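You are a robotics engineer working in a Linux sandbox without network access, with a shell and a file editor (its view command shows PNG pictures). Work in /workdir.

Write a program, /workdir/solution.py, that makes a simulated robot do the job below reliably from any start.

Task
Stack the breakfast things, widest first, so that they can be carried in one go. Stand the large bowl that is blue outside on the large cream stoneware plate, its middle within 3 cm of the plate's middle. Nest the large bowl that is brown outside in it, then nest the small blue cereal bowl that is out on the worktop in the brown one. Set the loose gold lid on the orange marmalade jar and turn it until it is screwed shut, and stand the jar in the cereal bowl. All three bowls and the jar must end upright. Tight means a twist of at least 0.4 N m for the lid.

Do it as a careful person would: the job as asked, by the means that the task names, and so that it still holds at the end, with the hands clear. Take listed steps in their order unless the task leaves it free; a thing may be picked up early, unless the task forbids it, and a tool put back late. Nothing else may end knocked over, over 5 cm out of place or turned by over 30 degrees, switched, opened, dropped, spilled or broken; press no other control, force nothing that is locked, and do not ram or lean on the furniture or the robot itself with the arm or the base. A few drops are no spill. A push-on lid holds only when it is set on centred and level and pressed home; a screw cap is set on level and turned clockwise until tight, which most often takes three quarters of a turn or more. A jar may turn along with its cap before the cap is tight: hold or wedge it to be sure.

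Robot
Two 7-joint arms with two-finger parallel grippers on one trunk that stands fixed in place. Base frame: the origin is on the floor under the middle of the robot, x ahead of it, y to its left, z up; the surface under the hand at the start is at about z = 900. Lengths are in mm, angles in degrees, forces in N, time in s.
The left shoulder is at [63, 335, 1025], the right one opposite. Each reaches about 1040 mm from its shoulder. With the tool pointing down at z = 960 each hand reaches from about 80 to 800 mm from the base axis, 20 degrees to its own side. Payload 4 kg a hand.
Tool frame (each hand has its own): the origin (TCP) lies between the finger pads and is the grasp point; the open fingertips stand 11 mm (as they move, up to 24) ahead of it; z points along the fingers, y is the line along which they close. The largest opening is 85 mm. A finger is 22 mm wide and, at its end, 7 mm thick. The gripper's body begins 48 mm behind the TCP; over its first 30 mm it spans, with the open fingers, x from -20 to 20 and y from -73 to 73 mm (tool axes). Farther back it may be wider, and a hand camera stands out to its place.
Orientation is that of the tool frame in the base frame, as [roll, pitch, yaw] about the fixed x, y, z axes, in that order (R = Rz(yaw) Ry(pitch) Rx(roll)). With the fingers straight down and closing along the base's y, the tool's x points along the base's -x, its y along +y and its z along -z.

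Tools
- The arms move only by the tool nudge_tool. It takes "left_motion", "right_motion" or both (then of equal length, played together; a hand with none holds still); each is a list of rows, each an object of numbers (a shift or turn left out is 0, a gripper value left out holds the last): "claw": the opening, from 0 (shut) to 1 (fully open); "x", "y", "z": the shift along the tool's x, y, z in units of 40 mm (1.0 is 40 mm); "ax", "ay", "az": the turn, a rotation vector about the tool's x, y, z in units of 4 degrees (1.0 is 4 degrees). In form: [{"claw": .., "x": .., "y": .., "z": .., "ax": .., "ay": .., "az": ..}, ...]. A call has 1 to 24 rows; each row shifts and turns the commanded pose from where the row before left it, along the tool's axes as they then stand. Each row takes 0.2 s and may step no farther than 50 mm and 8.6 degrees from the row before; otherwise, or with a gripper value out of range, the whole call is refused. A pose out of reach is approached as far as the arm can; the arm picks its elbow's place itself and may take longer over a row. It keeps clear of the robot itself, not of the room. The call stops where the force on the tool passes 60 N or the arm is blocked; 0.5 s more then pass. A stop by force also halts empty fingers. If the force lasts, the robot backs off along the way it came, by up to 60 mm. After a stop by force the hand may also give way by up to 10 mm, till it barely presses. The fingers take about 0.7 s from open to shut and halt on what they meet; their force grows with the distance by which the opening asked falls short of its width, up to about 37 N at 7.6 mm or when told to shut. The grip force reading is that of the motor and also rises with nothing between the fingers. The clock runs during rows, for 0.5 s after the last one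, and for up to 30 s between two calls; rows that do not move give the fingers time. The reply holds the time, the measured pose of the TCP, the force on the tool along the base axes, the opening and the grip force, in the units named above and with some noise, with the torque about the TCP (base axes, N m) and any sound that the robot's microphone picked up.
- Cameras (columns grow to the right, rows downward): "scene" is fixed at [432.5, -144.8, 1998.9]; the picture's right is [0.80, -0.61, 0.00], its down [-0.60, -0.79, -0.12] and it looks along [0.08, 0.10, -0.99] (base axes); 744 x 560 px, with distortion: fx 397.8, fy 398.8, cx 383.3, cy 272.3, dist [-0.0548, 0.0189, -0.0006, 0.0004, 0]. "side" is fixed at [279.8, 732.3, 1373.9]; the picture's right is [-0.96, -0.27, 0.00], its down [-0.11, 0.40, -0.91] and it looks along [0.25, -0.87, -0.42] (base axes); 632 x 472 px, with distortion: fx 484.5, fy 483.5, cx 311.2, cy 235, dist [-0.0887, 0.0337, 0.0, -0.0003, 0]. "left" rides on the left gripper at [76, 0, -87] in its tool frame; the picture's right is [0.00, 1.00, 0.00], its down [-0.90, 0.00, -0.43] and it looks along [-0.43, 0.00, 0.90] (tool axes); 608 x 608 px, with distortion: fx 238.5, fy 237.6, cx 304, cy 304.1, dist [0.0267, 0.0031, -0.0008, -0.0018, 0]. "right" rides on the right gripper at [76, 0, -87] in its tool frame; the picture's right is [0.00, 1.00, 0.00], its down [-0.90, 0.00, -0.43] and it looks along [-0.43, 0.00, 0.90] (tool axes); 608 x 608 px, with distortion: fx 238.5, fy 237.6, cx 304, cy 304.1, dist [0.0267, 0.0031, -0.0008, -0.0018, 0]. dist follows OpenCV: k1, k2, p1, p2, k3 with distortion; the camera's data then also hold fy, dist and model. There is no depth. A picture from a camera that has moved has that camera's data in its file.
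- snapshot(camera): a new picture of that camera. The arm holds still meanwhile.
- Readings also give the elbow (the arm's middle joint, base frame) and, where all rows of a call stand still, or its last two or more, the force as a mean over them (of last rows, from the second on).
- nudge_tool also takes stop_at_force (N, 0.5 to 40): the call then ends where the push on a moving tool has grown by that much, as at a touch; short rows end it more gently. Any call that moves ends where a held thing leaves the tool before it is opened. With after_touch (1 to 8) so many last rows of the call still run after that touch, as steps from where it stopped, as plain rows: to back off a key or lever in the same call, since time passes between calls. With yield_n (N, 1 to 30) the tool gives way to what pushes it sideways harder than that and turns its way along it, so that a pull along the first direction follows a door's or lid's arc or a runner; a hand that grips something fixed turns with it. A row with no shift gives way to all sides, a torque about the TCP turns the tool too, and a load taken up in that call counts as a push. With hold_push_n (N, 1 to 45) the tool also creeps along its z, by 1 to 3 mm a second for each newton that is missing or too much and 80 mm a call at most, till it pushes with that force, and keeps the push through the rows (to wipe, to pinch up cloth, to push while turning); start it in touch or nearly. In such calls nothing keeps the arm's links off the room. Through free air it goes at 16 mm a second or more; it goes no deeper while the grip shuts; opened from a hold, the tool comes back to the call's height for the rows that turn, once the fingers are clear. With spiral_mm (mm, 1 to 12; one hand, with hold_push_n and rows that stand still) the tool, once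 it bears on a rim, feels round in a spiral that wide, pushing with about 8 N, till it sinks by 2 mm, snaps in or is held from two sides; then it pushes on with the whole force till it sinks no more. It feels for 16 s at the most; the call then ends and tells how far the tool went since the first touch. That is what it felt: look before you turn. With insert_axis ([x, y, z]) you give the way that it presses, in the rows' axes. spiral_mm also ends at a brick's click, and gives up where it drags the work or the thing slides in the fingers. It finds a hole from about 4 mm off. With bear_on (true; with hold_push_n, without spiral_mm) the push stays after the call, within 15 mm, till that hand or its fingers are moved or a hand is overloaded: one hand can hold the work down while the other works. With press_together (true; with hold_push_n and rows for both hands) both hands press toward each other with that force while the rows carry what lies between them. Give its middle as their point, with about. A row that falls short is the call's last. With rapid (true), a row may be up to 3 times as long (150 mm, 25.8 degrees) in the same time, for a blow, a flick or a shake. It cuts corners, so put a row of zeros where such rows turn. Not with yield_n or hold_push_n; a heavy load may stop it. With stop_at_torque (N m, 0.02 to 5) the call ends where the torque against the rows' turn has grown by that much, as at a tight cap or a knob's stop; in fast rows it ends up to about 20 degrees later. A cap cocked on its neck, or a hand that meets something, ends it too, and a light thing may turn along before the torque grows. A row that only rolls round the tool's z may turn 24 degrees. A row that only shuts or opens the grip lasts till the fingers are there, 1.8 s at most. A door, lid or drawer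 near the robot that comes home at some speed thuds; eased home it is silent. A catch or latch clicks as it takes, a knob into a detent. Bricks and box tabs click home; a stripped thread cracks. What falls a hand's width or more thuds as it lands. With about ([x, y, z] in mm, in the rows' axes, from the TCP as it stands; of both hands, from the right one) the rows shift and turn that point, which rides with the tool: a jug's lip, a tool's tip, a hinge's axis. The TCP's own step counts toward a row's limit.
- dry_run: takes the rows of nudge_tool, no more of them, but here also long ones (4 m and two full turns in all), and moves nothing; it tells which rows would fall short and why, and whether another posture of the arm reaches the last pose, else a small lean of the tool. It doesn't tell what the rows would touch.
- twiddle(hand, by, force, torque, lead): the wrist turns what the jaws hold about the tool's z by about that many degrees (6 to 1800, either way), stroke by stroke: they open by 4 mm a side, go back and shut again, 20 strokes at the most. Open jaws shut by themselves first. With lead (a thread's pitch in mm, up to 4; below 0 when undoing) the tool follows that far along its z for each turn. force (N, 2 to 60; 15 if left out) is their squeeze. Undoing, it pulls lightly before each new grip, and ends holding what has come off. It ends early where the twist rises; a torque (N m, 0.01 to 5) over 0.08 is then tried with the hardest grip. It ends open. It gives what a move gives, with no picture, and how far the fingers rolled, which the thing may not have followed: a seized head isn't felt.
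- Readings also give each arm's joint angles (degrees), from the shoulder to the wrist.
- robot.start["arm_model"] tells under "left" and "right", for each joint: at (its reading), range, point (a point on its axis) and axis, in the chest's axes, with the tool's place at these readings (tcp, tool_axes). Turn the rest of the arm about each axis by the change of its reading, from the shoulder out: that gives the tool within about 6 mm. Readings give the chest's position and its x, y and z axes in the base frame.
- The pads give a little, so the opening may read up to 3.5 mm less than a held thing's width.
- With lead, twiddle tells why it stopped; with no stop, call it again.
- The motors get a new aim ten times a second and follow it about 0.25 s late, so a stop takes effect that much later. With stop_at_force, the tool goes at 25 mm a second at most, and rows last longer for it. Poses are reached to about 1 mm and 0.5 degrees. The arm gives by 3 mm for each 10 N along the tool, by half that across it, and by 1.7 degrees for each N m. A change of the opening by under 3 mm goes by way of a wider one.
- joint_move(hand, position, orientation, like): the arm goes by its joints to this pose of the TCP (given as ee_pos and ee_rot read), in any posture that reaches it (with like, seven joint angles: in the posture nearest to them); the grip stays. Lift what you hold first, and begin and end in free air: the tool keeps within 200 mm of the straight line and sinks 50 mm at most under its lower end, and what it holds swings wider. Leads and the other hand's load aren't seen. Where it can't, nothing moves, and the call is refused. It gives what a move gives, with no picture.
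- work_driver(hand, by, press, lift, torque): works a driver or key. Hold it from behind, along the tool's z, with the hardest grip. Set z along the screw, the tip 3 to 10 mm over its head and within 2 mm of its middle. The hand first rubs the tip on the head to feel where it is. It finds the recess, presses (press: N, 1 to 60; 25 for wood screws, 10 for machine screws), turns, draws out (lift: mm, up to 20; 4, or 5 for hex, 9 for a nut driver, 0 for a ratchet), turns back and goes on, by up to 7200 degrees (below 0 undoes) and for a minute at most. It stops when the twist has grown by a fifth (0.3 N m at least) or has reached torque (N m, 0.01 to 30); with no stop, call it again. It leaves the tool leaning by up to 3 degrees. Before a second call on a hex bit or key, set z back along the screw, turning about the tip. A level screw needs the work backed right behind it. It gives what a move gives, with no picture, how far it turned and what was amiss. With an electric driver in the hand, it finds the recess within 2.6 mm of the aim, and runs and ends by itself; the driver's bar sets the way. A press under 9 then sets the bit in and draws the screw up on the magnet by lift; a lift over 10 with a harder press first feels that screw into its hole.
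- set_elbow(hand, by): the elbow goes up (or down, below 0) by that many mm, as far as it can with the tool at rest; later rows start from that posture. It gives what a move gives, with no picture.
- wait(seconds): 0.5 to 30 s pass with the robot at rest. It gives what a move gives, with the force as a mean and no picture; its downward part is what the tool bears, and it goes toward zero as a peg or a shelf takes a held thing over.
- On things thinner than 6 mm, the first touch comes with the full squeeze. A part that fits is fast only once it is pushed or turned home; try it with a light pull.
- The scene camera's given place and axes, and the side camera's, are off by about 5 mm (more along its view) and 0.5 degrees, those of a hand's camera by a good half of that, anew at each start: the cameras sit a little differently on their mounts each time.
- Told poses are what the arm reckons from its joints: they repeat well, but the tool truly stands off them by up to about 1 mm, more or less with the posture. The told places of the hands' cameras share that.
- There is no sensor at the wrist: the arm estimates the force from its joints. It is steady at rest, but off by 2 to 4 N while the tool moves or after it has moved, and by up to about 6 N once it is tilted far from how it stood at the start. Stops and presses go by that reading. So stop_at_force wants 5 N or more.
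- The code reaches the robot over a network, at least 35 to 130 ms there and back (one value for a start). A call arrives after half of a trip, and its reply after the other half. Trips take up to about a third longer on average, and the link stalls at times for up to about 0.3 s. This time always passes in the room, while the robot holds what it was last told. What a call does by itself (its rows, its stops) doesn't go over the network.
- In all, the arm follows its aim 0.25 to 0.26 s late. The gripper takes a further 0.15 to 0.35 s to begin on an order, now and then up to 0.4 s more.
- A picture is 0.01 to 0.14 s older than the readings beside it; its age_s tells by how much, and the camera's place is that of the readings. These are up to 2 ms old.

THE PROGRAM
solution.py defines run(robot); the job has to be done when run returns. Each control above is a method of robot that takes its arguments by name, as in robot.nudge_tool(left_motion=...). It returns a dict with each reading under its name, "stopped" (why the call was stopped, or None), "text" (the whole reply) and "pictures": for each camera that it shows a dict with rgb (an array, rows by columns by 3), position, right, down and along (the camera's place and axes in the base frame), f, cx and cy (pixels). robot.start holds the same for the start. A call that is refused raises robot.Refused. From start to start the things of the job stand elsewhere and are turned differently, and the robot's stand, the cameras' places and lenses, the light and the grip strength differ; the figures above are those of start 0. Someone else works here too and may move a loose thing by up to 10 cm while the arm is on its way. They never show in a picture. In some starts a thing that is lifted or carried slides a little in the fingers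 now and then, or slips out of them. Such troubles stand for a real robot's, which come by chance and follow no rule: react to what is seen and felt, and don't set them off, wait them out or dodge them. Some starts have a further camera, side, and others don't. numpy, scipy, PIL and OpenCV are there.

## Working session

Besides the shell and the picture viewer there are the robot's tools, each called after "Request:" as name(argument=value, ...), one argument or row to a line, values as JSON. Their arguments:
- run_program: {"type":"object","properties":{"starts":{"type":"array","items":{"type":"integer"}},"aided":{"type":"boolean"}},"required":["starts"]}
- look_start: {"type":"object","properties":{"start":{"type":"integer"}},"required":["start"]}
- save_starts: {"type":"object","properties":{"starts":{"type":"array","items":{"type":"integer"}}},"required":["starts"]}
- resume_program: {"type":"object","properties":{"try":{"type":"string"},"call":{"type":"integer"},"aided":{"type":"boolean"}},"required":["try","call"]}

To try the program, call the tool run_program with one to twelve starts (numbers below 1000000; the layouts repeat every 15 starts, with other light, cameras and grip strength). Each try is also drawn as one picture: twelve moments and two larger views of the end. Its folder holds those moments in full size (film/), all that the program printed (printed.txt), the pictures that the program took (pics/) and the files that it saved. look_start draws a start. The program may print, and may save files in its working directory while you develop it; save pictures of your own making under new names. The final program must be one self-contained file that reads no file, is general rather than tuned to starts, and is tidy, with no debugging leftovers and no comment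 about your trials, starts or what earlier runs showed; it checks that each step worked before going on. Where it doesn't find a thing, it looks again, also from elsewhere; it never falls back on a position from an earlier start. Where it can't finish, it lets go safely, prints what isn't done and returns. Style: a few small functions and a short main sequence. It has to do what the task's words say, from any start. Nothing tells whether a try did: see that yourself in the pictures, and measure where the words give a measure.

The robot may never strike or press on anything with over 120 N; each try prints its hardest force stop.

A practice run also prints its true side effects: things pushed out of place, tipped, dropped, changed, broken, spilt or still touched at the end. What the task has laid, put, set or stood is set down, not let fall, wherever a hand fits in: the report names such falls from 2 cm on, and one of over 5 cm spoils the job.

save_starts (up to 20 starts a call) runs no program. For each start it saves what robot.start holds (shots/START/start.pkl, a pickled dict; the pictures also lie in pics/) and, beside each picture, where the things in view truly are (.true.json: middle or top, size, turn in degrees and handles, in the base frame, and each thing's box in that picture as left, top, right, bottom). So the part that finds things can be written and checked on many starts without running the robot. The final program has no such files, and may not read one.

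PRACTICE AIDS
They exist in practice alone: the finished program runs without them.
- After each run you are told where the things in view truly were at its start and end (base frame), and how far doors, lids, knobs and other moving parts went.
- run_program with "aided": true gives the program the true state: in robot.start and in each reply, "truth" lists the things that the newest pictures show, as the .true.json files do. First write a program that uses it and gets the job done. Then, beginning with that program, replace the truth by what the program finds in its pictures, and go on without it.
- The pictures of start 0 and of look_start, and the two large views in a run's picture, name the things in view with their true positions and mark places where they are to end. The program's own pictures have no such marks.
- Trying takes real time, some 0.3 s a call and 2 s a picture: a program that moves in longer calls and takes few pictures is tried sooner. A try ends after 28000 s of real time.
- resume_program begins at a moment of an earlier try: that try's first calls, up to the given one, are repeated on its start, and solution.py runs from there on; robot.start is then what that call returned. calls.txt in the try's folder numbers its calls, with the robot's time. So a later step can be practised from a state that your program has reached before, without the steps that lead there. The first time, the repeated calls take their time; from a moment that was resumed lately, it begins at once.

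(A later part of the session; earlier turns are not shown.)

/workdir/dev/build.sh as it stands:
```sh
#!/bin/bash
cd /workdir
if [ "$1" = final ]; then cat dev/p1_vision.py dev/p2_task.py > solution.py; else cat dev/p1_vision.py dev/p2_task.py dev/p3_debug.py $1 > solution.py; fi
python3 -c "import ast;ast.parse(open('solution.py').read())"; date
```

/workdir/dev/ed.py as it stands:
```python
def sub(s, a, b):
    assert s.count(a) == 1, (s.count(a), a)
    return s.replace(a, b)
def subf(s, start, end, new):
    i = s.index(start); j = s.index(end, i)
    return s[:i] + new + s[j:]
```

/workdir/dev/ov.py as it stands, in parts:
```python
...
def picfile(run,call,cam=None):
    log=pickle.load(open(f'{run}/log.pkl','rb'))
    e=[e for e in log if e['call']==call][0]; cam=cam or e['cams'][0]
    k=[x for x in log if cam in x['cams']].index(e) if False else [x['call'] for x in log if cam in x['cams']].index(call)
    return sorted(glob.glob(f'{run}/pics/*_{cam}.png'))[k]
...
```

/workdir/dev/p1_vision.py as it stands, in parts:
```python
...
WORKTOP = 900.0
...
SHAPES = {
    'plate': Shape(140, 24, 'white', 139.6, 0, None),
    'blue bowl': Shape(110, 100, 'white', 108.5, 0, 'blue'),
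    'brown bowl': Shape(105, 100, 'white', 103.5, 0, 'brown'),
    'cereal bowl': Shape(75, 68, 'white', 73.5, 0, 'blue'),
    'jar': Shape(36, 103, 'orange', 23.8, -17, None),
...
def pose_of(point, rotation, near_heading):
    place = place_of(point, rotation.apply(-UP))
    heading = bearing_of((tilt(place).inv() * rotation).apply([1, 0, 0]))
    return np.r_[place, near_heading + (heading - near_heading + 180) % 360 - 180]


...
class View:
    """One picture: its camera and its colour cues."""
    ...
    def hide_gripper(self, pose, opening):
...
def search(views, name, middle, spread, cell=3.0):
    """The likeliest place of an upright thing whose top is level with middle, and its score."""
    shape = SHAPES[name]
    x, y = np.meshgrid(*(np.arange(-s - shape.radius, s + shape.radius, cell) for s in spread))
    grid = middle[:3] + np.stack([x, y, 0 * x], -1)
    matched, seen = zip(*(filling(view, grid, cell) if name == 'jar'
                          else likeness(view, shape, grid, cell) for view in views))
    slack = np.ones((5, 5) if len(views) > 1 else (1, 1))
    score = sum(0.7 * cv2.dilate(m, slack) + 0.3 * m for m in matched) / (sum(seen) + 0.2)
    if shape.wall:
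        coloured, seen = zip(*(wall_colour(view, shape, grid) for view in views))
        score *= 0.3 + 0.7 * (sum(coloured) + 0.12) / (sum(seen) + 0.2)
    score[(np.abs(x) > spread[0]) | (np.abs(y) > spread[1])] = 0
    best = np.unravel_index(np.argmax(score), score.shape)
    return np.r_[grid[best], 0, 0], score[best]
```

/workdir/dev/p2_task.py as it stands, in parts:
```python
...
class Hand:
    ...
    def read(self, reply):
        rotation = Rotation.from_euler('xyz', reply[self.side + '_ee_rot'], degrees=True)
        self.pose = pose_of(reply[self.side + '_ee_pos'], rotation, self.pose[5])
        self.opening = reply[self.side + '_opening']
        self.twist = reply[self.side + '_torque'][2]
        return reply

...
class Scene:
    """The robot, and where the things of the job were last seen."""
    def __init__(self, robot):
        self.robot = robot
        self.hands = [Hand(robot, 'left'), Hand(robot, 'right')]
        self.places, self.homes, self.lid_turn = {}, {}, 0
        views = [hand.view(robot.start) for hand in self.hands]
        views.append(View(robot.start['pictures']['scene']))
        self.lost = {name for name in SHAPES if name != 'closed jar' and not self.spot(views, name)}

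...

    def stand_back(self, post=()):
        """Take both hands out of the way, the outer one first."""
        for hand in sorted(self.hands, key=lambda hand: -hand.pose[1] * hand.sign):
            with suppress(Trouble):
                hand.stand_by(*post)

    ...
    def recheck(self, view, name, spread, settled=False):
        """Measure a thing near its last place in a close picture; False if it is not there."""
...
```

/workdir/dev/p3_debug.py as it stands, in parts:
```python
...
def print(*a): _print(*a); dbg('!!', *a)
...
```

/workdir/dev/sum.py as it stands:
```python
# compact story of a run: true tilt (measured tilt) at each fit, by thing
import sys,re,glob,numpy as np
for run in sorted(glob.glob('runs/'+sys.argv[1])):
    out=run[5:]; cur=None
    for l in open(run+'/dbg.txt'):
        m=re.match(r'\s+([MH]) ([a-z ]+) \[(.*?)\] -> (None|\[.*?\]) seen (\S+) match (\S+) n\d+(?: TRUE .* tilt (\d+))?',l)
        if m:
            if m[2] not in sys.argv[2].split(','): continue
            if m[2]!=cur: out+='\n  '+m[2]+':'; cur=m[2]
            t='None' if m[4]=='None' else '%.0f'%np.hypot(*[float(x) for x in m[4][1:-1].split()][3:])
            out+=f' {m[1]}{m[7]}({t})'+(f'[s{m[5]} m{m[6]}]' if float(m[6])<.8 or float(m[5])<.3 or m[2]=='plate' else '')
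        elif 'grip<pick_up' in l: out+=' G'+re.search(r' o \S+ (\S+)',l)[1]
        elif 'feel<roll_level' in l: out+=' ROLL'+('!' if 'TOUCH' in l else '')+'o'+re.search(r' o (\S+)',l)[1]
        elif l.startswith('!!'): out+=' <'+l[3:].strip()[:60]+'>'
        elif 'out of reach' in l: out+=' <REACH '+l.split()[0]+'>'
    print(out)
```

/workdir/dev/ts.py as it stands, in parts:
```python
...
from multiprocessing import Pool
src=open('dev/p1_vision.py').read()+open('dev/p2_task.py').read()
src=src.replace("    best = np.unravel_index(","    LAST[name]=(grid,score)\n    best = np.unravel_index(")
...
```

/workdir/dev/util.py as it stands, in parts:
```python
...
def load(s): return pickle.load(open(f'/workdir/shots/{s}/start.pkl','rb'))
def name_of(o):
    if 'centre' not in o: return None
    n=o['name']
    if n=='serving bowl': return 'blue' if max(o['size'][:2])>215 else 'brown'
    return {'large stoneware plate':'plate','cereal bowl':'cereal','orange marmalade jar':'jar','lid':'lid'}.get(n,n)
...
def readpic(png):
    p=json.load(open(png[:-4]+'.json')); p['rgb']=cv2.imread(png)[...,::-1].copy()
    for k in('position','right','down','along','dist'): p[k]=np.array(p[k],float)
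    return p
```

View /workdir/tmp/a.png

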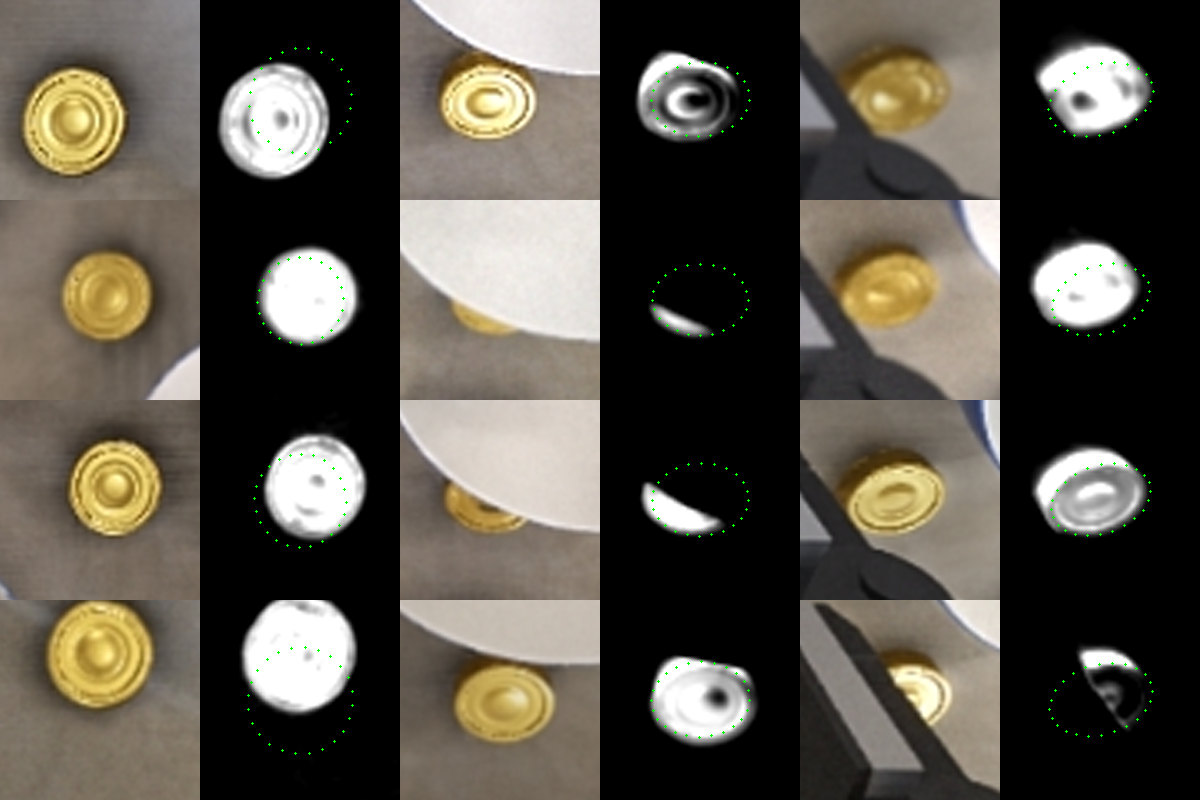

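```bash
cd /workdir && sed -i 's/slack = np.ones((5, 5) if/slack = np.ones((7, 7) if/' dev/p1_vision.py && python3 dev/ts.py 0 80 | grep -v '^ '; sed -i 's/slack = np.ones((7, 7) if/slack = np.ones((5, 5) if/' dev/p1_vision.py; python3 dev/sum.py '021*' 'blue bowl,brown bowl,cereal bowl,jar,closed jar'
```

```text
no mount []
plate 80 true [0.68 0.77 0.85] false [0.34 0.39 0.47] maxerr 12
blue bowl 80 true [0.49 0.65 0.74] false [0.31 0.39 0.48] maxerr 11
brown bowl 80 true [0.38 0.57 0.73] false [0.25 0.3  0.34] maxerr 28
cereal bowl 80 true [0.58 0.69 0.8 ] false [0.32 0.42 0.51] maxerr 21
jar 80 true [0.3  0.57 0.74] false [0.2  0.34 0.5 ] maxerr 17
lid 72 true [0.62 0.71 0.86] false [0.48 0.55 0.64] maxerr 16
021_start20
  blue bowl: M0(1) G35.0 H1(1)[s0.29 m1.00] H0(0)[s0.29 m1.00] H0(0)[s0.29 m0.86] H0(0)[s0.28 m1.00] M0(0)
  brown bowl: M0(1) G35.3 H1(0) H1(1) H1(0) H0(1) H1(0)
  blue bowl: M0(0)
  brown bowl: M23(22) ROLLo5.9 M3(2) M3(2)
  cereal bowl: M0(1) G39.6 H4(5) H4(5) H4(4) H4(5) H0(1)
  brown bowl: M3(2)
  cereal bowl: M2(2)
  jar: M0(0) M0(0) G40.3 H0(0)[s0.97 m0.73] H0(0)[s0.97 m0.75] H0(0)[s0.97 m0.76] H1(1)[s0.95 m0.74] M0(0) G39.6 M0(0)
  closed jar: M0(0) M0(0) M0(0) M0(0) G39.7 H0(0)[s0.53 m0.78] H0(0)[s0.62 m0.73] H0(0)[s0.62 m0.76] H0(0)[s0.62 m0.72] H0(0)[s0.62 m0.68] H0(0)[s0.61 m0.79]
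  brown bowl: M2(2)
  closed jar: H0(0) M2(0) M2(3) <All done.>
021_start21
  blue bowl: M0(1) G31.7 H1(3) H0(1) H0(1) H1(0) M0(0)
  brown bowl: M0(0) G33.9 H1(1) H1(1) H1(1) H1(1) H1(0)
  blue bowl: M0(0)
  brown bowl: M17(17) ROLLo5.6 M2(2) M2(2)
  cereal bowl: M0(1) G36.9 H3(4) H3(4) H3(3) H3(4) H1(0)
  brown bowl: M2(2)
  cereal bowl: M2(3)
  jar: M0(0) M0(0) G36.8 H0(0) H0(0) <Trouble: the jar has slid in the fingers> M0(0) M0(0) G36.7 H0(0) H0(0) H0(0) M0(0) G36.7 M0(0)
  closed jar: M0(0) M0(0) M0(0) M0(0) G36.3 H4(0) H4(0) H4(0) H4(0) H4(0) H4(0)
  brown bowl: M2(2)
  closed jar: H4(0) M3(0) M3(4) <All done.>
021_start22
  blue bowl: M0(0) G35.5 H1(1) H1(1) H1(1) H0(0) M0(0)
  brown bowl: M0(1) M0(1) G36.0 H1(2) H2(3) H2(2) H2(2) H0(0)
  blue bowl: M0(0)
  brown bowl: M20(20) ROLLo5.0 M0(0) M0(1)
  cereal bowl: M0(0) M0(1) G41.1 H4(5) H4(5) H4(5) H4(5) H1(0)
  brown bowl: M0(1)
  cereal bowl: M0(1)
  jar: M0(0) G40.7 H0(0) H0(0) H0(0) M0(0) G40.4 M0(0)
  closed jar: M0(0) M0(0) M0(0) M0(0) G40.5 H0(0) H0(0) H0(0) H0(0) H0(0) H0(0)
  brown bowl: M0(1)
  closed jar: H0(0) M0(0) M0(1) <All done.>
021_start23
  blue bowl: M0(0) M0(0) G37.3 H1(1) H0(1) H0(0) H0(0) M0(0)
  brown bowl: M0(0) G37.8 H1(5)[s0.29 m0.86] H1(1) H0(0) H1(0) H0(0)
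  blue bowl: M0(0)
  brown bowl: M16(16) ROLLo5.5 M1(2) M1(1)
  cereal bowl: M0(1) G42.3 H5(4) H4(5)[s0.60 m0.74] H4(5)[s0.59 m0.69] H4(4) H0(1)
  brown bowl: M1(1)
  cereal bowl: M1(1)
  jar: M0(0) G41.4 H0(0)[s0.97 m0.78] H0(0)[s0.97 m0.75] H0(0) M0(0) G41.5 M0(0)
  closed jar: M0(0) M0(0) M0(0) M0(0) G41.3 H0(0)[s0.53 m0.75] H0(0)[s0.51 m0.77] H0(0)[s0.53 m0.75] H0(0)[s0.53 m0.73] H0(0)[s0.63 m0.72]
  brown bowl: M1(1)
  closed jar: H1(0) M1(0) M1(2) <All done.>
021_start24
  jar: M0(0)
  blue bowl: M0(1) G29.0 H1(0) H0(1) H0(0) H0(0) M0(0)
  brown bowl: M0(1) G29.5 H3(3) H2(2) H2(1) H2(2) H2(2) H0(0)
  blue bowl: M0(0)
  brown bowl: M23(22) ROLLo6.4 M0(0) M0(1)
  cereal bowl: M0(1) G33.8 H4(5) H4(4) H4(5) H4(4) H0(1)
  brown bowl: M0(1)
  cereal bowl: M0(1)
  jar: M0(0) G34.0 H0(0)[s1.00 m0.74] H0(0)[s1.00 m0.76] H0(0)[s1.00 m0.79] M0(0) G33.3 M0(0)
  closed jar: M0(0) M0(0) M0(0) M0(0) G33.8 H0(0) H0(0) H0(0) H0(0)[s0.41 m0.78] H0(0)
  brown bowl: M0(1)
  closed jar: H0(0) M0(0) M0(1) <All done.>
021_start25
  blue bowl: M0(1) G36.6 H1(1) H0(1) H0(1) H1(0) M0(1)
  brown bowl: M0(1) G36.0 H1(1) H1(2) H1(2) H1(2) H1(0)
  blue bowl: M0(1)
  brown bowl: M19(18) ROLLo6.1 M1(1) M1(1)
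  cereal bowl: M0(1) M0(2) G40.7 H4(5) H5(6) H5(5) H5(5) H1(0)
  brown bowl: M1(1)
  cereal bowl: M1(1)
  jar: M0(0) G40.8 H0(0) H0(0) H0(0) M0(0)[s1.00 m0.76] G41.0 M0(0)
  closed jar: M0(0) M0(0) M0(0) M0(0) G40.5 H0(0) H0(0) H0(0) H0(0) H0(0)
  brown bowl: M1(1)
  closed jar: H0(0) M1(0) M1(1) <All done.>
021_start26
  blue bowl: M0(1) G19.8 H7(6) H7(7) H6(6) H6(6) H1(0) M0(1)
  brown bowl: M0(1) M0(1) G20.7 H8(7) H8(8) H8(7) H7(7) H8(7) H0(0)
  blue bowl: M0(1)
  brown bowl: M17(17) ROLLo6.1 M2(1) M2(1)
  cereal bowl: M0(2) M0(1) G24.7 H4(5) H4(5) H4(4) H4(4) H1(1)
  brown bowl: M2(1)
  cereal bowl: M2(2)
  jar: M0(0) M0(0) G25.0 H0(0)[s0.97 m0.76] H0(0)[s0.96 m0.76] H0(0) M0(0) <REACH #126> <Trouble: the left hand did not get there (fell short)> <REACH #134> <Trouble: the left hand did not get there (fell short)> <REACH #143> <Trouble: the left hand did not get there (fell short)> <REACH #152> <Trouble: the left hand did not get there (fell short)> G24.4 M0(0)
  closed jar: M0(0) M0(0) M0(0) M0(0) G25.0 H0(0)[s0.49 m0.69] H0(0) <Trouble: the closed jar has slid in the fingers> M0(0) M0(0) G25.1 H0(0)[s0.54 m0.69] H0(0)[s0.53 m0.75] H0(0)[s0.54 m0.68] H0(0)[s0.52 m0.69] H0(0)[s0.51 m0.74]
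  brown bowl: M2(1)
  closed jar: H0(0)[s0.53 m0.67] M2(0) M2(2) <All done.>
021_start27
  blue bowl: M0(0) G31.9 H0(1) H1(1) H8(7) H8(7) H1(0) M0(0)
  brown bowl: M0(0) G32.6 H1(1) H1(1) H1(1) H1(1) H0(0)
  blue bowl: M0(0)
  brown bowl: M21(21) ROLLo6.1 M1(1) M1(1)
  cereal bowl: M0(1) G36.8 H4(5) H4(4) H4(5) H4(5) H1(0)
  brown bowl: M1(1)
  cereal bowl: M1(1)
  jar: M0(0) G37.1 H0(0)[s0.97 m0.78] H0(0)[s0.97 m0.77] H0(0) M0(0) G36.7 M0(0)
  closed jar: M0(0) M0(0) M0(0) M0(0) G36.8 H0(0) H0(0) H0(0) H0(0) H0(0)
  brown bowl: M1(1)
  closed jar: H0(0) M1(0) M1(2) <All done.>
```

```bash
cd /workdir && python3 - <<'EOF'
import sys; sys.path.insert(0,'dev')
from ed import *
s=open('dev/p2_task.py').read()
s=subf(s,"        self.lost = {name for name in SHAPES if name","    def stand_back","""        loose = [name for name in SHAPES if name != 'closed jar']
        self.lost = {name for name in loose if not self.spot(views, name, 0.52)}

    def spot(self, views, name, least=0.38):
        \"\"\"Search the whole worktop for a thing; the small lid is the easiest to mistake.\"\"\"
        place, score = search(views, name, np.r_[600, 0, WORKTOP + SHAPES[name].height], (380, 640))
        found = score > least + (0.16 if SHAPES[name].cue == 'gold' else 0)
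        if found:
            self.places[name] = place
        return found

""")
open('dev/p2_task.py','w').write(s)
EOF
cat > dev/fp.py <<'EOF'
# false acceptances of recheck at places where the thing is not
import sys,re,glob,pickle,random; sys.path.insert(0,'dev')
from util import *; from ov import picfile,nums
from multiprocessing import Pool
exec(open('dev/p1_vision.py').read()+open('dev/p2_task.py').read())
np.set_printoptions(precision=0,suppress=True)
def one(a):
    run,call,T=a; out=[]
    pic=readpic(picfile(run,call))
    R=Rotation.from_matrix(np.array([pic['right'],pic['down'],pic['along']]).T@np.array([[0,1,0],[-.9,0,-.43],[-.43,0,.9]])/np.array([.99745,1,.99745]))
    for name in('lid','jar','cereal bowl'):
        v=View(pic); v.hide_gripper(pose_of(v.eye-R.apply([76,0,-87]),R,0),85)
        top=WORKTOP+SHAPES[name].height; mid=v.eye+v.axes[2]*(top-v.eye[2])/v.axes[2][2]
        t=T.get(name.split()[0])
        for d in([120,0,0],[0,150,0],[0,-150,0]):
            at=mid+d
            if t is not None and np.abs(at-t)[:2].max()<190: continue
            sc=Scene.__new__(Scene); sc.places={name:np.r_[at,0,0]}
            ok=sc.recheck(v,name,130)
            out.append((name,ok,run[5:],call,sc.places[name],t))
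    return out
if __name__=='__main__':
    jobs=[]
    for run in sorted(glob.glob('runs/'+sys.argv[1])):
        for e in pickle.load(open(run+'/log.pkl','rb'))[1:]:
            if e['cams'][0] in('left','right'): jobs.append((run,e['call'],{name_of(o):np.array(o['centre']) for o in e['truth'] if name_of(o)}))
    random.seed(1); random.shuffle(jobs)
    res=sum(Pool(4).map(one,jobs[:int(sys.argv[2])]),[])
    for name in('lid','jar','cereal bowl'):
        L=[r for r in res if r[0]==name]; print(name,len(L),sum(r[1] for r in L))
        for r in [r for r in L if r[1]][:12]: print('  ',*r[2:])
EOF
time python3 dev/fp.py '021*' 90
```

```text
lid 100 0
jar 108 3
   021_start21 69 [ 908.  150. 1003.    0.    0.] [630.  40. 951.]
   021_start27 74 [ 871.  141. 1003.    0.    0.] [580.  40. 951.]
   021_start22 71 [ 920.  148. 1003.    0.    0.] [630.  40. 951.]
cereal bowl 190 23
   021_start22 104 [538. 105. 969.  -0.  -2.] [431. -36. 979.]
   021_start22 104 [526. -39. 968. -11.  -3.] [431. -36. 979.]
   021_start20 201 [320. 287. 968.   5. -13.] [388. -39. 972.]
   021_start23 201 [407. 250. 971.   6. -19.] [434. -42. 972.]
   021_start23 35 [ 348. -100.  966.    9.  -13.] [790. 158. 934.]
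   021_start27 42 [ 164. -368.  966.    2.   -5.] [709. 168. 934.]
   021_start21 36 [ 211. -378.  968.   -4.  -10.] [801. 180. 934.]
   021_start21 220 [403. 263. 972. -12.  -0.] [436. -46. 972.]
   021_start25 30 [ 399. -160.  971.   -1.    2.] [745. 163. 934.]
   021_start20 16 [434. 201. 963.  -3.  27.] [730. 181. 934.]
   021_start20 16 [329.  42. 973. -20.   7.] [730. 181. 934.]
   021_start23 103 [528. -39. 975.  -5.   1.] [434. -42. 972.]
real	1m19.079s
user	2m35.060s
sys	0m0.871s
```

```bash
cd /workdir && python3 dev/fake.py 0 3 && dev/build.sh
```

```text
All done.
0 time 345 calls 174 pics 49
All done.
3 time 351 calls 176 pics 50
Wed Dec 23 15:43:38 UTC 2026
```

Request:
run_program(
  starts=[28,29,30,31,32,33,34,36,46,64,69,70],
  aided=true,
)

```text
start 28: the program ran to its end; ended at 342 s after 212 calls; force stops 0; side effects: none; picture: runs/025_start28/film.png
truly, at the start (base frame, mm): serving bowl middle [450.0, 262.0, 950.0], turned 1.0 degrees; large stoneware plate middle [490.0, 0.0, 912.0], turned -90.0 degrees; serving bowl middle [446.0, -333.0, 950.0], turned -113.0 degrees; serving bowl top [450.0, 262.0, 908.0], turned 1.0 degrees; cereal bowl middle [875.0, 220.0, 934.0], turned -90.0 degrees; serving bowl brown top [446.0, -333.0, 908.0], turned -113.0 degrees; orange marmalade jar middle [680.0, 90.0, 951.0], turned -90.0 degrees; dirty bowl top [875.0, 220.0, 908.0], turned -90.0 degrees; mug middle [450.0, 482.0, 947.0], turned -90.0 degrees; lid middle [680.0, 230.0, 907.0], turned -90.0 degrees
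truly, at the end (base frame, mm): serving bowl middle [494.0, -1.0, 958.0], turned -4.0 degrees; large stoneware plate middle [490.0, 0.0, 912.0], turned -90.0 degrees; serving bowl middle [494.0, -2.0, 980.0], turned -104.0 degrees; cereal bowl middle [493.0, -2.0, 972.0], turned -109.0 degrees; orange marmalade jar middle [494.0, -1.0, 998.0], turned -89.0 degrees; mug middle [450.0, 482.0, 947.0], turned -90.0 degrees; notepad middle [647.0, -370.0, 904.0], turned -90.0 degrees; lid middle [495.0, 0.0, 1046.0], turned 6.0 degrees; dish brush middle [450.0, -650.0, 920.0], turned -90.0 degrees; sink plug middle [630.0, 545.0, 914.0], turned -90.0 degrees
truly, parts that move: washing-up liquid flip lid turns from 0 (shut) to 150 (open) degrees: -0 at the start, -0 to -0 on the way, -0 at the end; spray bottle trigger turns from 0 (shut) to 20 (open) degrees: -0 at the start, -0 to -0 on the way, -0 at the end
All done.

start 29: the program ran to its end; ended at 351 s after 225 calls; force stops 0; side effects: none; picture: runs/025_start29/film.png
truly, at the start (base frame, mm): serving bowl middle [396.0, 170.0, 950.0], turned -180.0 degrees; large stoneware plate middle [440.0, -100.0, 912.0], turned -90.0 degrees; serving bowl middle [394.0, -396.0, 950.0], turned -94.0 degrees; serving bowl top [396.0, 170.0, 908.0], turned -180.0 degrees; cereal bowl middle [799.0, 126.0, 934.0], turned 69.0 degrees; serving bowl brown top [394.0, -396.0, 908.0], turned -94.0 degrees; orange marmalade jar middle [630.0, -10.0, 951.0], turned -90.0 degrees; dirty bowl top [799.0, 126.0, 908.0], turned 69.0 degrees; mug middle [400.0, 382.0, 947.0], turned -90.0 degrees; lid middle [630.0, 130.0, 907.0], turned -90.0 degrees
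truly, at the end (base frame, mm): serving bowl middle [437.0, -96.0, 958.0], turned 133.0 degrees; large stoneware plate middle [440.0, -100.0, 912.0], turned -90.0 degrees; serving bowl middle [436.0, -96.0, 987.0], turned -77.0 degrees; cereal bowl middle [435.0, -95.0, 979.0], turned 50.0 degrees; serving bowl brown top [435.0, -97.0, 945.0], turned -77.0 degrees; orange marmalade jar middle [436.0, -94.0, 1005.0], turned -91.0 degrees; dirty bowl top [435.0, -95.0, 953.0], turned 50.0 degrees; mug middle [400.0, 382.0, 947.0], turned -90.0 degrees; lid middle [437.0, -94.0, 1053.0], turned 7.0 degrees; sink plug middle [580.0, 445.0, 914.0], turned -90.0 degrees; notepad middle [597.0, -470.0, 904.0], turned -90.0 degrees
truly, parts that move: washing-up liquid flip lid turns from 0 (shut) to 150 (open) degrees: -0 at the start, -0 to -0 on the way, -0 at the end; spray bottle trigger turns from 0 (shut) to 20 (open) degrees: -0 at the start, -0 to -0 on the way, -0 at the end; wall cupboard light button slides from 0 (shut) to 2 (open) mm: -0 at the start, -0 to -0 on the way, -0 at the end
All done.

start 30: the program ran to its end; ended at 452 s after 337 calls; force stops 0; side effects: none; picture: runs/025_start30/film.png
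truly, at the start (base frame, mm): serving bowl middle [420.0, 170.0, 950.0], turned -90.0 degrees; large stoneware plate middle [440.0, -100.0, 912.0], turned -90.0 degrees; serving bowl middle [420.0, -380.0, 950.0], turned -90.0 degrees; serving bowl top [420.0, 170.0, 908.0], turned -90.0 degrees; cereal bowl middle [821.0, 100.0, 934.0], turned -83.0 degrees; serving bowl brown top [420.0, -380.0, 908.0], turned -90.0 degrees; orange marmalade jar middle [630.0, -10.0, 951.0], turned -90.0 degrees; dirty bowl top [821.0, 100.0, 908.0], turned -83.0 degrees; mug middle [400.0, 382.0, 947.0], turned -90.0 degrees; lid middle [630.0, 130.0, 907.0], turned -90.0 degrees
truly, at the end (base frame, mm): serving bowl middle [439.0, -93.0, 958.0], turned -129.0 degrees; large stoneware plate middle [440.0, -100.0, 912.0], turned -90.0 degrees; serving bowl middle [437.0, -94.0, 980.0], turned -69.0 degrees; serving bowl top [439.0, -93.0, 916.0], turned -129.0 degrees; cereal bowl middle [435.0, -94.0, 972.0], turned -99.0 degrees; serving bowl brown top [436.0, -96.0, 938.0], turned -69.0 degrees; orange marmalade jar middle [433.0, 200.0, 951.0], turned -90.0 degrees; dirty bowl top [434.0, -95.0, 946.0], turned -99.0 degrees; lid middle [433.0, 202.0, 1010.0], turned -139.0 degrees; mug middle [400.0, 382.0, 947.0], turned -90.0 degrees; sink plug middle [580.0, 445.0, 914.0], turned -90.0 degrees; notepad middle [597.0, -470.0, 904.0], turned -90.0 degrees
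truly, parts that move: spray bottle trigger turns from 0 (shut) to 20 (open) degrees: -0 at the start, -0 to -0 on the way, -0 at the end; washing-up liquid flip lid turns from 0 (shut) to 150 (open) degrees: -0 at the start, -0 to -0 on the way, -0 at the end; wall cupboard light button slides from 0 (shut) to 2 (open) mm: -0 at the start, -0 to -0 on the way, -0 at the end
Trouble: the cereal bowl is not in the fingers
Trouble: the lid is not where it was
Trouble: the lid sits askew on the jar
Trouble: the lid sits askew on the jar
Trouble: the lid sits askew on the jar
Trouble: the lid sits askew on the jar
Trouble: the lid sits askew on the jar
Trouble: the lid sits askew on the jar
Not done: set the lid on the jar; screw the lid tight; stand the jar in the cereal bowl

start 31: the program ran to its end; ended at 759 s after 521 calls; force stops 0; side effects: none; picture: runs/025_start31/film.png
truly, at the start (base frame, mm): serving bowl middle [457.0, 231.0, 950.0], turned -91.0 degrees; large stoneware plate middle [427.0, -60.0, 912.0], turned 85.0 degrees; serving bowl middle [411.0, -441.0, 950.0], turned 9.0 degrees; serving bowl top [457.0, 231.0, 908.0], turned -91.0 degrees; cereal bowl middle [793.0, 174.0, 934.0], turned -88.0 degrees; serving bowl brown top [411.0, -441.0, 908.0], turned 9.0 degrees; orange marmalade jar middle [630.0, 40.0, 951.0], turned -90.0 degrees; dirty bowl top [793.0, 174.0, 908.0], turned -88.0 degrees; mug middle [400.0, 432.0, 947.0], turned -90.0 degrees; lid middle [630.0, 180.0, 907.0], turned -90.0 degrees
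truly, at the end (base frame, mm): serving bowl middle [432.0, -63.0, 958.0], turned -101.0 degrees; large stoneware plate middle [427.0, -60.0, 912.0], turned 85.0 degrees; serving bowl middle [431.0, -63.0, 980.0], turned 60.0 degrees; serving bowl top [432.0, -63.0, 916.0], turned -101.0 degrees; cereal bowl middle [430.0, -62.0, 972.0], turned -110.0 degrees; serving bowl brown top [430.0, -63.0, 938.0], turned 60.0 degrees; orange marmalade jar middle [430.0, -62.0, 997.0], turned -94.0 degrees; dirty bowl top [430.0, -62.0, 946.0], turned -110.0 degrees; mug middle [400.0, 432.0, 947.0], turned -90.0 degrees; lid middle [431.0, -62.0, 1045.0], turned -1.0 degrees; notepad middle [597.0, -420.0, 904.0], turned -90.0 degrees; sink plug middle [580.0, 495.0, 914.0], turned -90.0 degrees; mug middle [625.0, -590.0, 947.0], turned -120.0 degrees
truly, parts that move: spray bottle trigger turns from 0 (shut) to 20 (open) degrees: -0 at the start, -0 to -0 on the way, -0 at the end; washing-up liquid flip lid turns from 0 (shut) to 150 (open) degrees: -0 at the start, -0 to -0 on the way, -0 at the end
Trouble: the brown bowl stands askew
Trouble: the brown bowl stands askew
Trouble: the brown bowl stands askew
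Trouble: the brown bowl stands askew
Trouble: the right hand did not get there (fell short)
Trouble: the right hand did not get there (fell short)
All done.

start 32: the program ran to its end; ended at 357 s after 215 calls; force stops 0; side effects: none; picture: runs/025_start32/film.png
truly, at the start (base frame, mm): serving bowl middle [470.0, 270.0, 950.0], turned -90.0 degrees; large stoneware plate middle [490.0, 0.0, 912.0], turned -90.0 degrees; serving bowl middle [470.0, -280.0, 950.0], turned -90.0 degrees; serving bowl top [470.0, 270.0, 908.0], turned -90.0 degrees; cereal bowl middle [808.0, 250.0, 934.0], turned 93.0 degrees; serving bowl brown top [470.0, -280.0, 908.0], turned -90.0 degrees; orange marmalade jar middle [680.0, 90.0, 951.0], turned -90.0 degrees; dirty bowl top [808.0, 250.0, 908.0], turned 93.0 degrees; mug middle [450.0, 482.0, 947.0], turned -90.0 degrees
truly, at the end (base frame, mm): serving bowl middle [485.0, 6.0, 958.0], turned -95.0 degrees; large stoneware plate middle [490.0, 0.0, 912.0], turned -90.0 degrees; serving bowl middle [485.0, 6.0, 986.0], turned -68.0 degrees; serving bowl top [485.0, 6.0, 916.0], turned -95.0 degrees; cereal bowl middle [484.0, 7.0, 978.0], turned 71.0 degrees; serving bowl brown top [484.0, 6.0, 944.0], turned -68.0 degrees; orange marmalade jar middle [484.0, 8.0, 1004.0], turned -91.0 degrees; dirty bowl top [484.0, 7.0, 952.0], turned 71.0 degrees; mug middle [450.0, 482.0, 947.0], turned -90.0 degrees; lid middle [485.0, 8.0, 1052.0], turned 0.0 degrees; notepad middle [647.0, -370.0, 904.0], turned -90.0 degrees; dish brush middle [450.0, -650.0, 920.0], turned -90.0 degrees; sink plug middle [630.0, 545.0, 914.0], turned -90.0 degrees
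truly, parts that move: washing-up liquid flip lid turns from 0 (shut) to 150 (open) degrees: -0 at the start, -0 to -0 on the way, -0 at the end; spray bottle trigger turns from 0 (shut) to 20 (open) degrees: -0 at the start, -0 to -0 on the way, -0 at the end
All done.

start 33: the program ran to its end; ended at 387 s after 236 calls; force stops 0; side effects: none; picture: runs/025_start33/film.png
truly, at the start (base frame, mm): serving bowl middle [340.0, 183.0, 950.0], turned -95.0 degrees; large stoneware plate middle [390.0, -100.0, 912.0], turned -90.0 degrees; serving bowl middle [364.0, -439.0, 950.0], turned 95.0 degrees; serving bowl top [340.0, 183.0, 908.0], turned -95.0 degrees; cereal bowl middle [775.0, 120.0, 934.0], turned -90.0 degrees; serving bowl brown top [364.0, -439.0, 908.0], turned 95.0 degrees; orange marmalade jar middle [580.0, -10.0, 951.0], turned -90.0 degrees; dirty bowl top [775.0, 120.0, 908.0], turned -90.0 degrees; lid middle [580.0, 130.0, 907.0], turned -90.0 degrees; mug middle [350.0, 382.0, 947.0], turned -90.0 degrees
truly, at the end (base frame, mm): serving bowl middle [389.0, -96.0, 958.0], turned -143.0 degrees; large stoneware plate middle [390.0, -100.0, 912.0], turned -90.0 degrees; serving bowl middle [389.0, -97.0, 981.0], turned 118.0 degrees; cereal bowl middle [393.0, -100.0, 973.0], turned -109.0 degrees; serving bowl brown top [388.0, -97.0, 939.0], turned 118.0 degrees; orange marmalade jar middle [394.0, -98.0, 999.0], turned -155.0 degrees; dirty bowl top [393.0, -100.0, 947.0], turned -109.0 degrees; mug middle [350.0, 382.0, 947.0], turned -90.0 degrees; lid middle [394.0, -98.0, 1047.0], turned 2.0 degrees; sink plug middle [530.0, 445.0, 914.0], turned -90.0 degrees; notepad middle [547.0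, -470.0, 904.0], turned -90.0 degrees; sponge middle [652.0, 363.0, 916.0]; mug middle [575.0, -640.0, 947.0], turned -120.0 degrees; block of cheese middle [673.0, -499.0, 924.0], turned -70.0 degrees
truly, parts that move: washing-up liquid flip lid turns from 0 (shut) to 150 (open) degrees: -0 at the start, -0 to -0 on the way, -0 at the end; spray bottle trigger turns from 0 (shut) to 20 (open) degrees: -0 at the start, -0 to -0 on the way, -0 at the end
Trouble: the jar is not in the fingers
All done.

start 34: the program ran to its end; ended at 362 s after 229 calls; force stops 0; side effects: none; picture: runs/025_start34/film.png
truly, at the start (base frame, mm): serving bowl middle [470.0, 220.0, 950.0], turned -90.0 degrees; large stoneware plate middle [468.0, -63.0, 912.0], turned 88.0 degrees; serving bowl middle [450.0, -415.0, 950.0], turned -176.0 degrees; serving bowl top [470.0, 220.0, 908.0], turned -90.0 degrees; cereal bowl middle [850.0, 154.0, 934.0], turned 162.0 degrees; serving bowl brown top [450.0, -415.0, 908.0], turned -176.0 degrees; orange marmalade jar middle [680.0, 40.0, 951.0], turned -90.0 degrees; dirty bowl top [850.0, 154.0, 908.0], turned 162.0 degrees; mug middle [450.0, 432.0, 947.0], turned -90.0 degrees
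truly, at the end (base frame, mm): serving bowl middle [467.0, -62.0, 958.0], turned -98.0 degrees; large stoneware plate middle [468.0, -63.0, 912.0], turned 88.0 degrees; serving bowl middle [466.0, -62.0, 984.0], turned -155.0 degrees; serving bowl top [467.0, -62.0, 916.0], turned -98.0 degrees; cereal bowl middle [462.0, -60.0, 976.0], turned 144.0 degrees; serving bowl brown top [465.0, -63.0, 942.0], turned -155.0 degrees; orange marmalade jar middle [462.0, -59.0, 1001.0], turned -90.0 degrees; dirty bowl top [461.0, -60.0, 950.0], turned 144.0 degrees; mug middle [450.0, 432.0, 947.0], turned -90.0 degrees; lid middle [463.0, -59.0, 1049.0], turned 5.0 degrees; notepad middle [647.0, -420.0, 904.0], turned -90.0 degrees; sink plug middle [630.0, 495.0, 914.0], turned -90.0 degrees
truly, parts that move: spray bottle trigger turns from 0 (shut) to 20 (open) degrees: -0 at the start, -0 to -0 on the way, -0 at the end; washing-up liquid flip lid turns from 0 (shut) to 150 (open) degrees: -0 at the start, -0 to -0 on the way, -0 at the end
All done.

start 36: the program ran to its end; ended at 368 s after 240 calls; force stops 0; side effects: none; picture: runs/025_start36/film.png
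truly, at the start (base frame, mm): serving bowl middle [420.0, 220.0, 950.0], turned -90.0 degrees; large stoneware plate middle [440.0, -50.0, 912.0], turned -90.0 degrees; serving bowl middle [387.0, -353.0, 950.0], turned 156.0 degrees; serving bowl top [420.0, 220.0, 908.0], turned -90.0 degrees; cereal bowl middle [801.0, 180.0, 934.0], turned -12.0 degrees; serving bowl brown top [387.0, -353.0, 908.0], turned 156.0 degrees; orange marmalade jar middle [630.0, 40.0, 951.0], turned -90.0 degrees; dirty bowl top [801.0, 180.0, 908.0], turned -12.0 degrees; lid middle [630.0, 180.0, 907.0], turned -90.0 degrees; mug middle [400.0, 432.0, 947.0], turned -90.0 degrees
truly, at the end (base frame, mm): serving bowl middle [442.0, -45.0, 958.0], turned -112.0 degrees; large stoneware plate middle [440.0, -50.0, 912.0], turned -90.0 degrees; serving bowl middle [442.0, -46.0, 986.0], turned 161.0 degrees; serving bowl top [442.0, -45.0, 916.0], turned -112.0 degrees; cereal bowl middle [437.0, -42.0, 978.0], turned -30.0 degrees; serving bowl brown top [442.0, -46.0, 944.0], turned 161.0 degrees; orange marmalade jar middle [436.0, -42.0, 1004.0], turned -92.0 degrees; dirty bowl top [436.0, -43.0, 952.0], turned -30.0 degrees; mug middle [400.0, 432.0, 947.0], turned -90.0 degrees; lid middle [437.0, -42.0, 1052.0], turned 0.0 degrees; notepad middle [597.0, -420.0, 904.0], turned -90.0 degrees; sink plug middle [580.0, 495.0, 914.0], turned -90.0 degrees; mug middle [625.0, -590.0, 947.0], turned -120.0 degrees
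truly, parts that move: wall cupboard light button slides from 0 (shut) to 2 (open) mm: -0 at the start, -0 to -0 on the way, -0 at the end; spray bottle trigger turns from 0 (shut) to 20 (open) degrees: -0 at the start, -0 to -0 on the way, -0 at the end; washing-up liquid flip lid turns from 0 (shut) to 150 (open) degrees: -0 at the start, -0 to -0 on the way, -0 at the end
All done.

start 46: the program ran to its end; ended at 360 s after 226 calls; force stops 0; side effects: none; picture: runs/025_start46/film.png
truly, at the start (base frame, mm): serving bowl middle [457.0, 231.0, 950.0], turned -91.0 degrees; large stoneware plate middle [427.0, -60.0, 912.0], turned 85.0 degrees; serving bowl middle [411.0, -441.0, 950.0], turned 9.0 degrees; serving bowl top [457.0, 231.0, 908.0], turned -91.0 degrees; cereal bowl middle [793.0, 174.0, 934.0], turned -88.0 degrees; serving bowl brown top [411.0, -441.0, 908.0], turned 9.0 degrees; orange marmalade jar middle [630.0, 40.0, 951.0], turned -90.0 degrees; dirty bowl top [793.0, 174.0, 908.0], turned -88.0 degrees; mug middle [400.0, 432.0, 947.0], turned -90.0 degrees; lid middle [630.0, 180.0, 907.0], turned -90.0 degrees
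truly, at the end (base frame, mm): serving bowl middle [426.0, -53.0, 958.0], turned -90.0 degrees; large stoneware plate middle [427.0, -60.0, 912.0], turned 85.0 degrees; serving bowl middle [425.0, -54.0, 981.0], turned 31.0 degrees; serving bowl top [426.0, -53.0, 916.0], turned -90.0 degrees; cereal bowl middle [424.0, -54.0, 973.0], turned -110.0 degrees; serving bowl brown top [425.0, -54.0, 939.0], turned 31.0 degrees; orange marmalade jar middle [424.0, -52.0, 999.0], turned -93.0 degrees; dirty bowl top [424.0, -54.0, 947.0], turned -110.0 degrees; mug middle [400.0, 432.0, 947.0], turned -90.0 degrees; lid middle [425.0, -52.0, 1047.0], turned 1.0 degrees; notepad middle [597.0, -420.0, 904.0], turned -90.0 degrees; sink plug middle [580.0, 495.0, 914.0], turned -90.0 degrees; mug middle [625.0, -590.0, 947.0], turned -120.0 degrees
truly, parts that move: wall cupboard light button slides from 0 (shut) to 2 (open) mm: -0 at the start, -0 to -0 on the way, -0 at the end; spray bottle trigger turns from 0 (shut) to 20 (open) degrees: -0 at the start, -0 to -0 on the way, -0 at the end; washing-up liquid flip lid turns from 0 (shut) to 150 (open) degrees: -0 at the start, -0 to -0 on the way, -0 at the end
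All done.

start 64: the program ran to its end; ended at 401 s after 242 calls; force stops 0; side effects: none; picture: runs/025_start64/film.png
truly, at the start (base frame, mm): serving bowl middle [470.0, 220.0, 950.0], turned -90.0 degrees; large stoneware plate middle [468.0, -63.0, 912.0], turned 88.0 degrees; serving bowl middle [450.0, -415.0, 950.0], turned -176.0 degrees; serving bowl top [470.0, 220.0, 908.0], turned -90.0 degrees; cereal bowl middle [850.0, 154.0, 934.0], turned 162.0 degrees; serving bowl brown top [450.0, -415.0, 908.0], turned -176.0 degrees; orange marmalade jar middle [680.0, 40.0, 951.0], turned -90.0 degrees; dirty bowl top [850.0, 154.0, 908.0], turned 162.0 degrees; mug middle [450.0, 432.0, 947.0], turned -90.0 degrees
truly, at the end (base frame, mm): serving bowl middle [466.0, -58.0, 958.0], turned -93.0 degrees; large stoneware plate middle [468.0, -63.0, 912.0], turned 88.0 degrees; serving bowl middle [465.0, -58.0, 980.0], turned -153.0 degrees; cereal bowl middle [465.0, -58.0, 972.0], turned 149.0 degrees; orange marmalade jar middle [466.0, -58.0, 997.0], turned -95.0 degrees; dirty bowl top [465.0, -58.0, 946.0], turned 149.0 degrees; mug middle [450.0, 432.0, 947.0], turned -90.0 degrees; lid middle [467.0, -57.0, 1045.0], turned -1.0 degrees; notepad middle [647.0, -420.0, 904.0], turned -90.0 degrees; sink plug middle [630.0, 495.0, 914.0], turned -90.0 degrees
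truly, parts that move: spray bottle trigger turns from 0 (shut) to 20 (open) degrees: -0 at the start, -0 to -0 on the way, -0 at the end; washing-up liquid flip lid turns from 0 (shut) to 150 (open) degrees: -0 at the start, -0 to -0 on the way, -0 at the end
Trouble: the jar has slid in the fingers
All done.

start 69: the program ran to its end; ended at 373 s after 238 calls; force stops 0; side effects: none; picture: runs/025_start69/film.png
truly, at the start (base frame, mm): serving bowl middle [398.0, 225.0, 950.0], turned -96.0 degrees; large stoneware plate middle [390.0, -50.0, 912.0], turned -90.0 degrees; serving bowl middle [354.0, -373.0, 950.0], turned -86.0 degrees; serving bowl top [398.0, 225.0, 908.0], turned -96.0 degrees; cereal bowl middle [748.0, 157.0, 934.0], turned 170.0 degrees; serving bowl brown top [354.0, -373.0, 908.0], turned -86.0 degrees; orange marmalade jar middle [591.0, 274.0, 951.0], turned 2.0 degrees; dirty bowl top [748.0, 157.0, 908.0], turned 170.0 degrees; mug middle [350.0, 432.0, 947.0], turned -90.0 degrees; lid middle [580.0, 180.0, 907.0], turned -90.0 degrees
truly, at the end (base frame, mm): serving bowl middle [397.0, -47.0, 958.0], turned -150.0 degrees; large stoneware plate middle [390.0, -50.0, 912.0], turned -90.0 degrees; serving bowl middle [397.0, -47.0, 987.0], turned -80.0 degrees; serving bowl top [397.0, -47.0, 916.0], turned -150.0 degrees; cereal bowl middle [396.0, -44.0, 979.0], turned 110.0 degrees; serving bowl brown top [397.0, -47.0, 945.0], turned -80.0 degrees; orange marmalade jar middle [395.0, -43.0, 1005.0], turned 0.0 degrees; dirty bowl top [396.0, -44.0, 953.0], turned 110.0 degrees; mug middle [350.0, 432.0, 947.0], turned -90.0 degrees; lid middle [396.0, -44.0, 1053.0], turned -1.0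 degrees; notepad middle [547.0, -420.0, 904.0], turned -90.0 degrees; sink plug middle [530.0, 495.0, 914.0], turned -90.0 degrees; mug middle [575.0, -590.0, 947.0], turned -120.0 degrees; sponge middle [652.0, 413.0, 916.0]; block of cheese middle [672.0, -449.0, 924.0], turned -70.0 degrees; saucer middle [672.0, -447.0, 910.0], turned -90.0 degrees
truly, parts that move: washing-up liquid flip lid turns from 0 (shut) to 150 (open) degrees: -0 at the start, -0 to -0 on the way, -0 at the end; spray bottle trigger turns from 0 (shut) to 20 (open) degrees: -0 at the start, -0 to -0 on the way, -0 at the end; top drawer slides from 0 (shut) to 575 (open) mm: 0 at the start, 0 to 0 on the way, 0 at the end
All done.

start 70: the program ran to its end; ended at 344 s after 219 calls; force stops 0; side effects: none; picture: runs/025_start70/film.png
truly, at the start (base frame, mm): serving bowl middle [370.0, 220.0, 950.0], turned -90.0 degrees; large stoneware plate middle [390.0, -50.0, 912.0], turned -90.0 degrees; serving bowl middle [367.0, -397.0, 950.0], turned -97.0 degrees; serving bowl top [370.0, 220.0, 908.0], turned -90.0 degrees; cereal bowl middle [745.0, 163.0, 934.0], turned -122.0 degrees; serving bowl brown top [367.0, -397.0, 908.0], turned -97.0 degrees; orange marmalade jar middle [580.0, 40.0, 951.0], turned -90.0 degrees; dirty bowl top [745.0, 163.0, 908.0], turned -122.0 degrees; mug middle [350.0, 432.0, 947.0], turned -90.0 degrees; lid middle [580.0, 180.0, 907.0], turned -90.0 degrees; notepad middle [547.0, -420.0, 904.0], turned -90.0 degrees
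truly, at the end (base frame, mm): serving bowl middle [387.0, -45.0, 958.0], turned -142.0 degrees; large stoneware plate middle [390.0, -50.0, 912.0], turned -90.0 degrees; serving bowl middle [387.0, -46.0, 981.0], turned -81.0 degrees; cereal bowl middle [388.0, -46.0, 973.0], turned -141.0 degrees; orange marmalade jar middle [388.0, -45.0, 999.0], turned -92.0 degrees; dirty bowl top [388.0, -46.0, 947.0], turned -141.0 degrees; mug middle [350.0, 432.0, 947.0], turned -90.0 degrees; lid middle [389.0, -44.0, 1047.0], turned 2.0 degrees; notepad middle [547.0, -420.0, 904.0], turned -90.0 degrees; sink plug middle [530.0, 495.0, 914.0], turned -90.0 degrees; mug middle [575.0, -590.0, 947.0], turned -120.0 degrees; sponge middle [652.0, 413.0, 916.0]; block of cheese middle [672.0, -449.0, 924.0], turned -70.0 degrees; saucer middle [672.0, -447.0, 910.0], turned -90.0 degrees
truly, parts that move: washing-up liquid flip lid turns from 0 (shut) to 150 (open) degrees: -0 at the start, -0 to -0 on the way, -0 at the end; spray bottle trigger turns from 0 (shut) to 20 (open) degrees: -0 at the start, -0 to -0 on the way, -0 at the end
All done.
```

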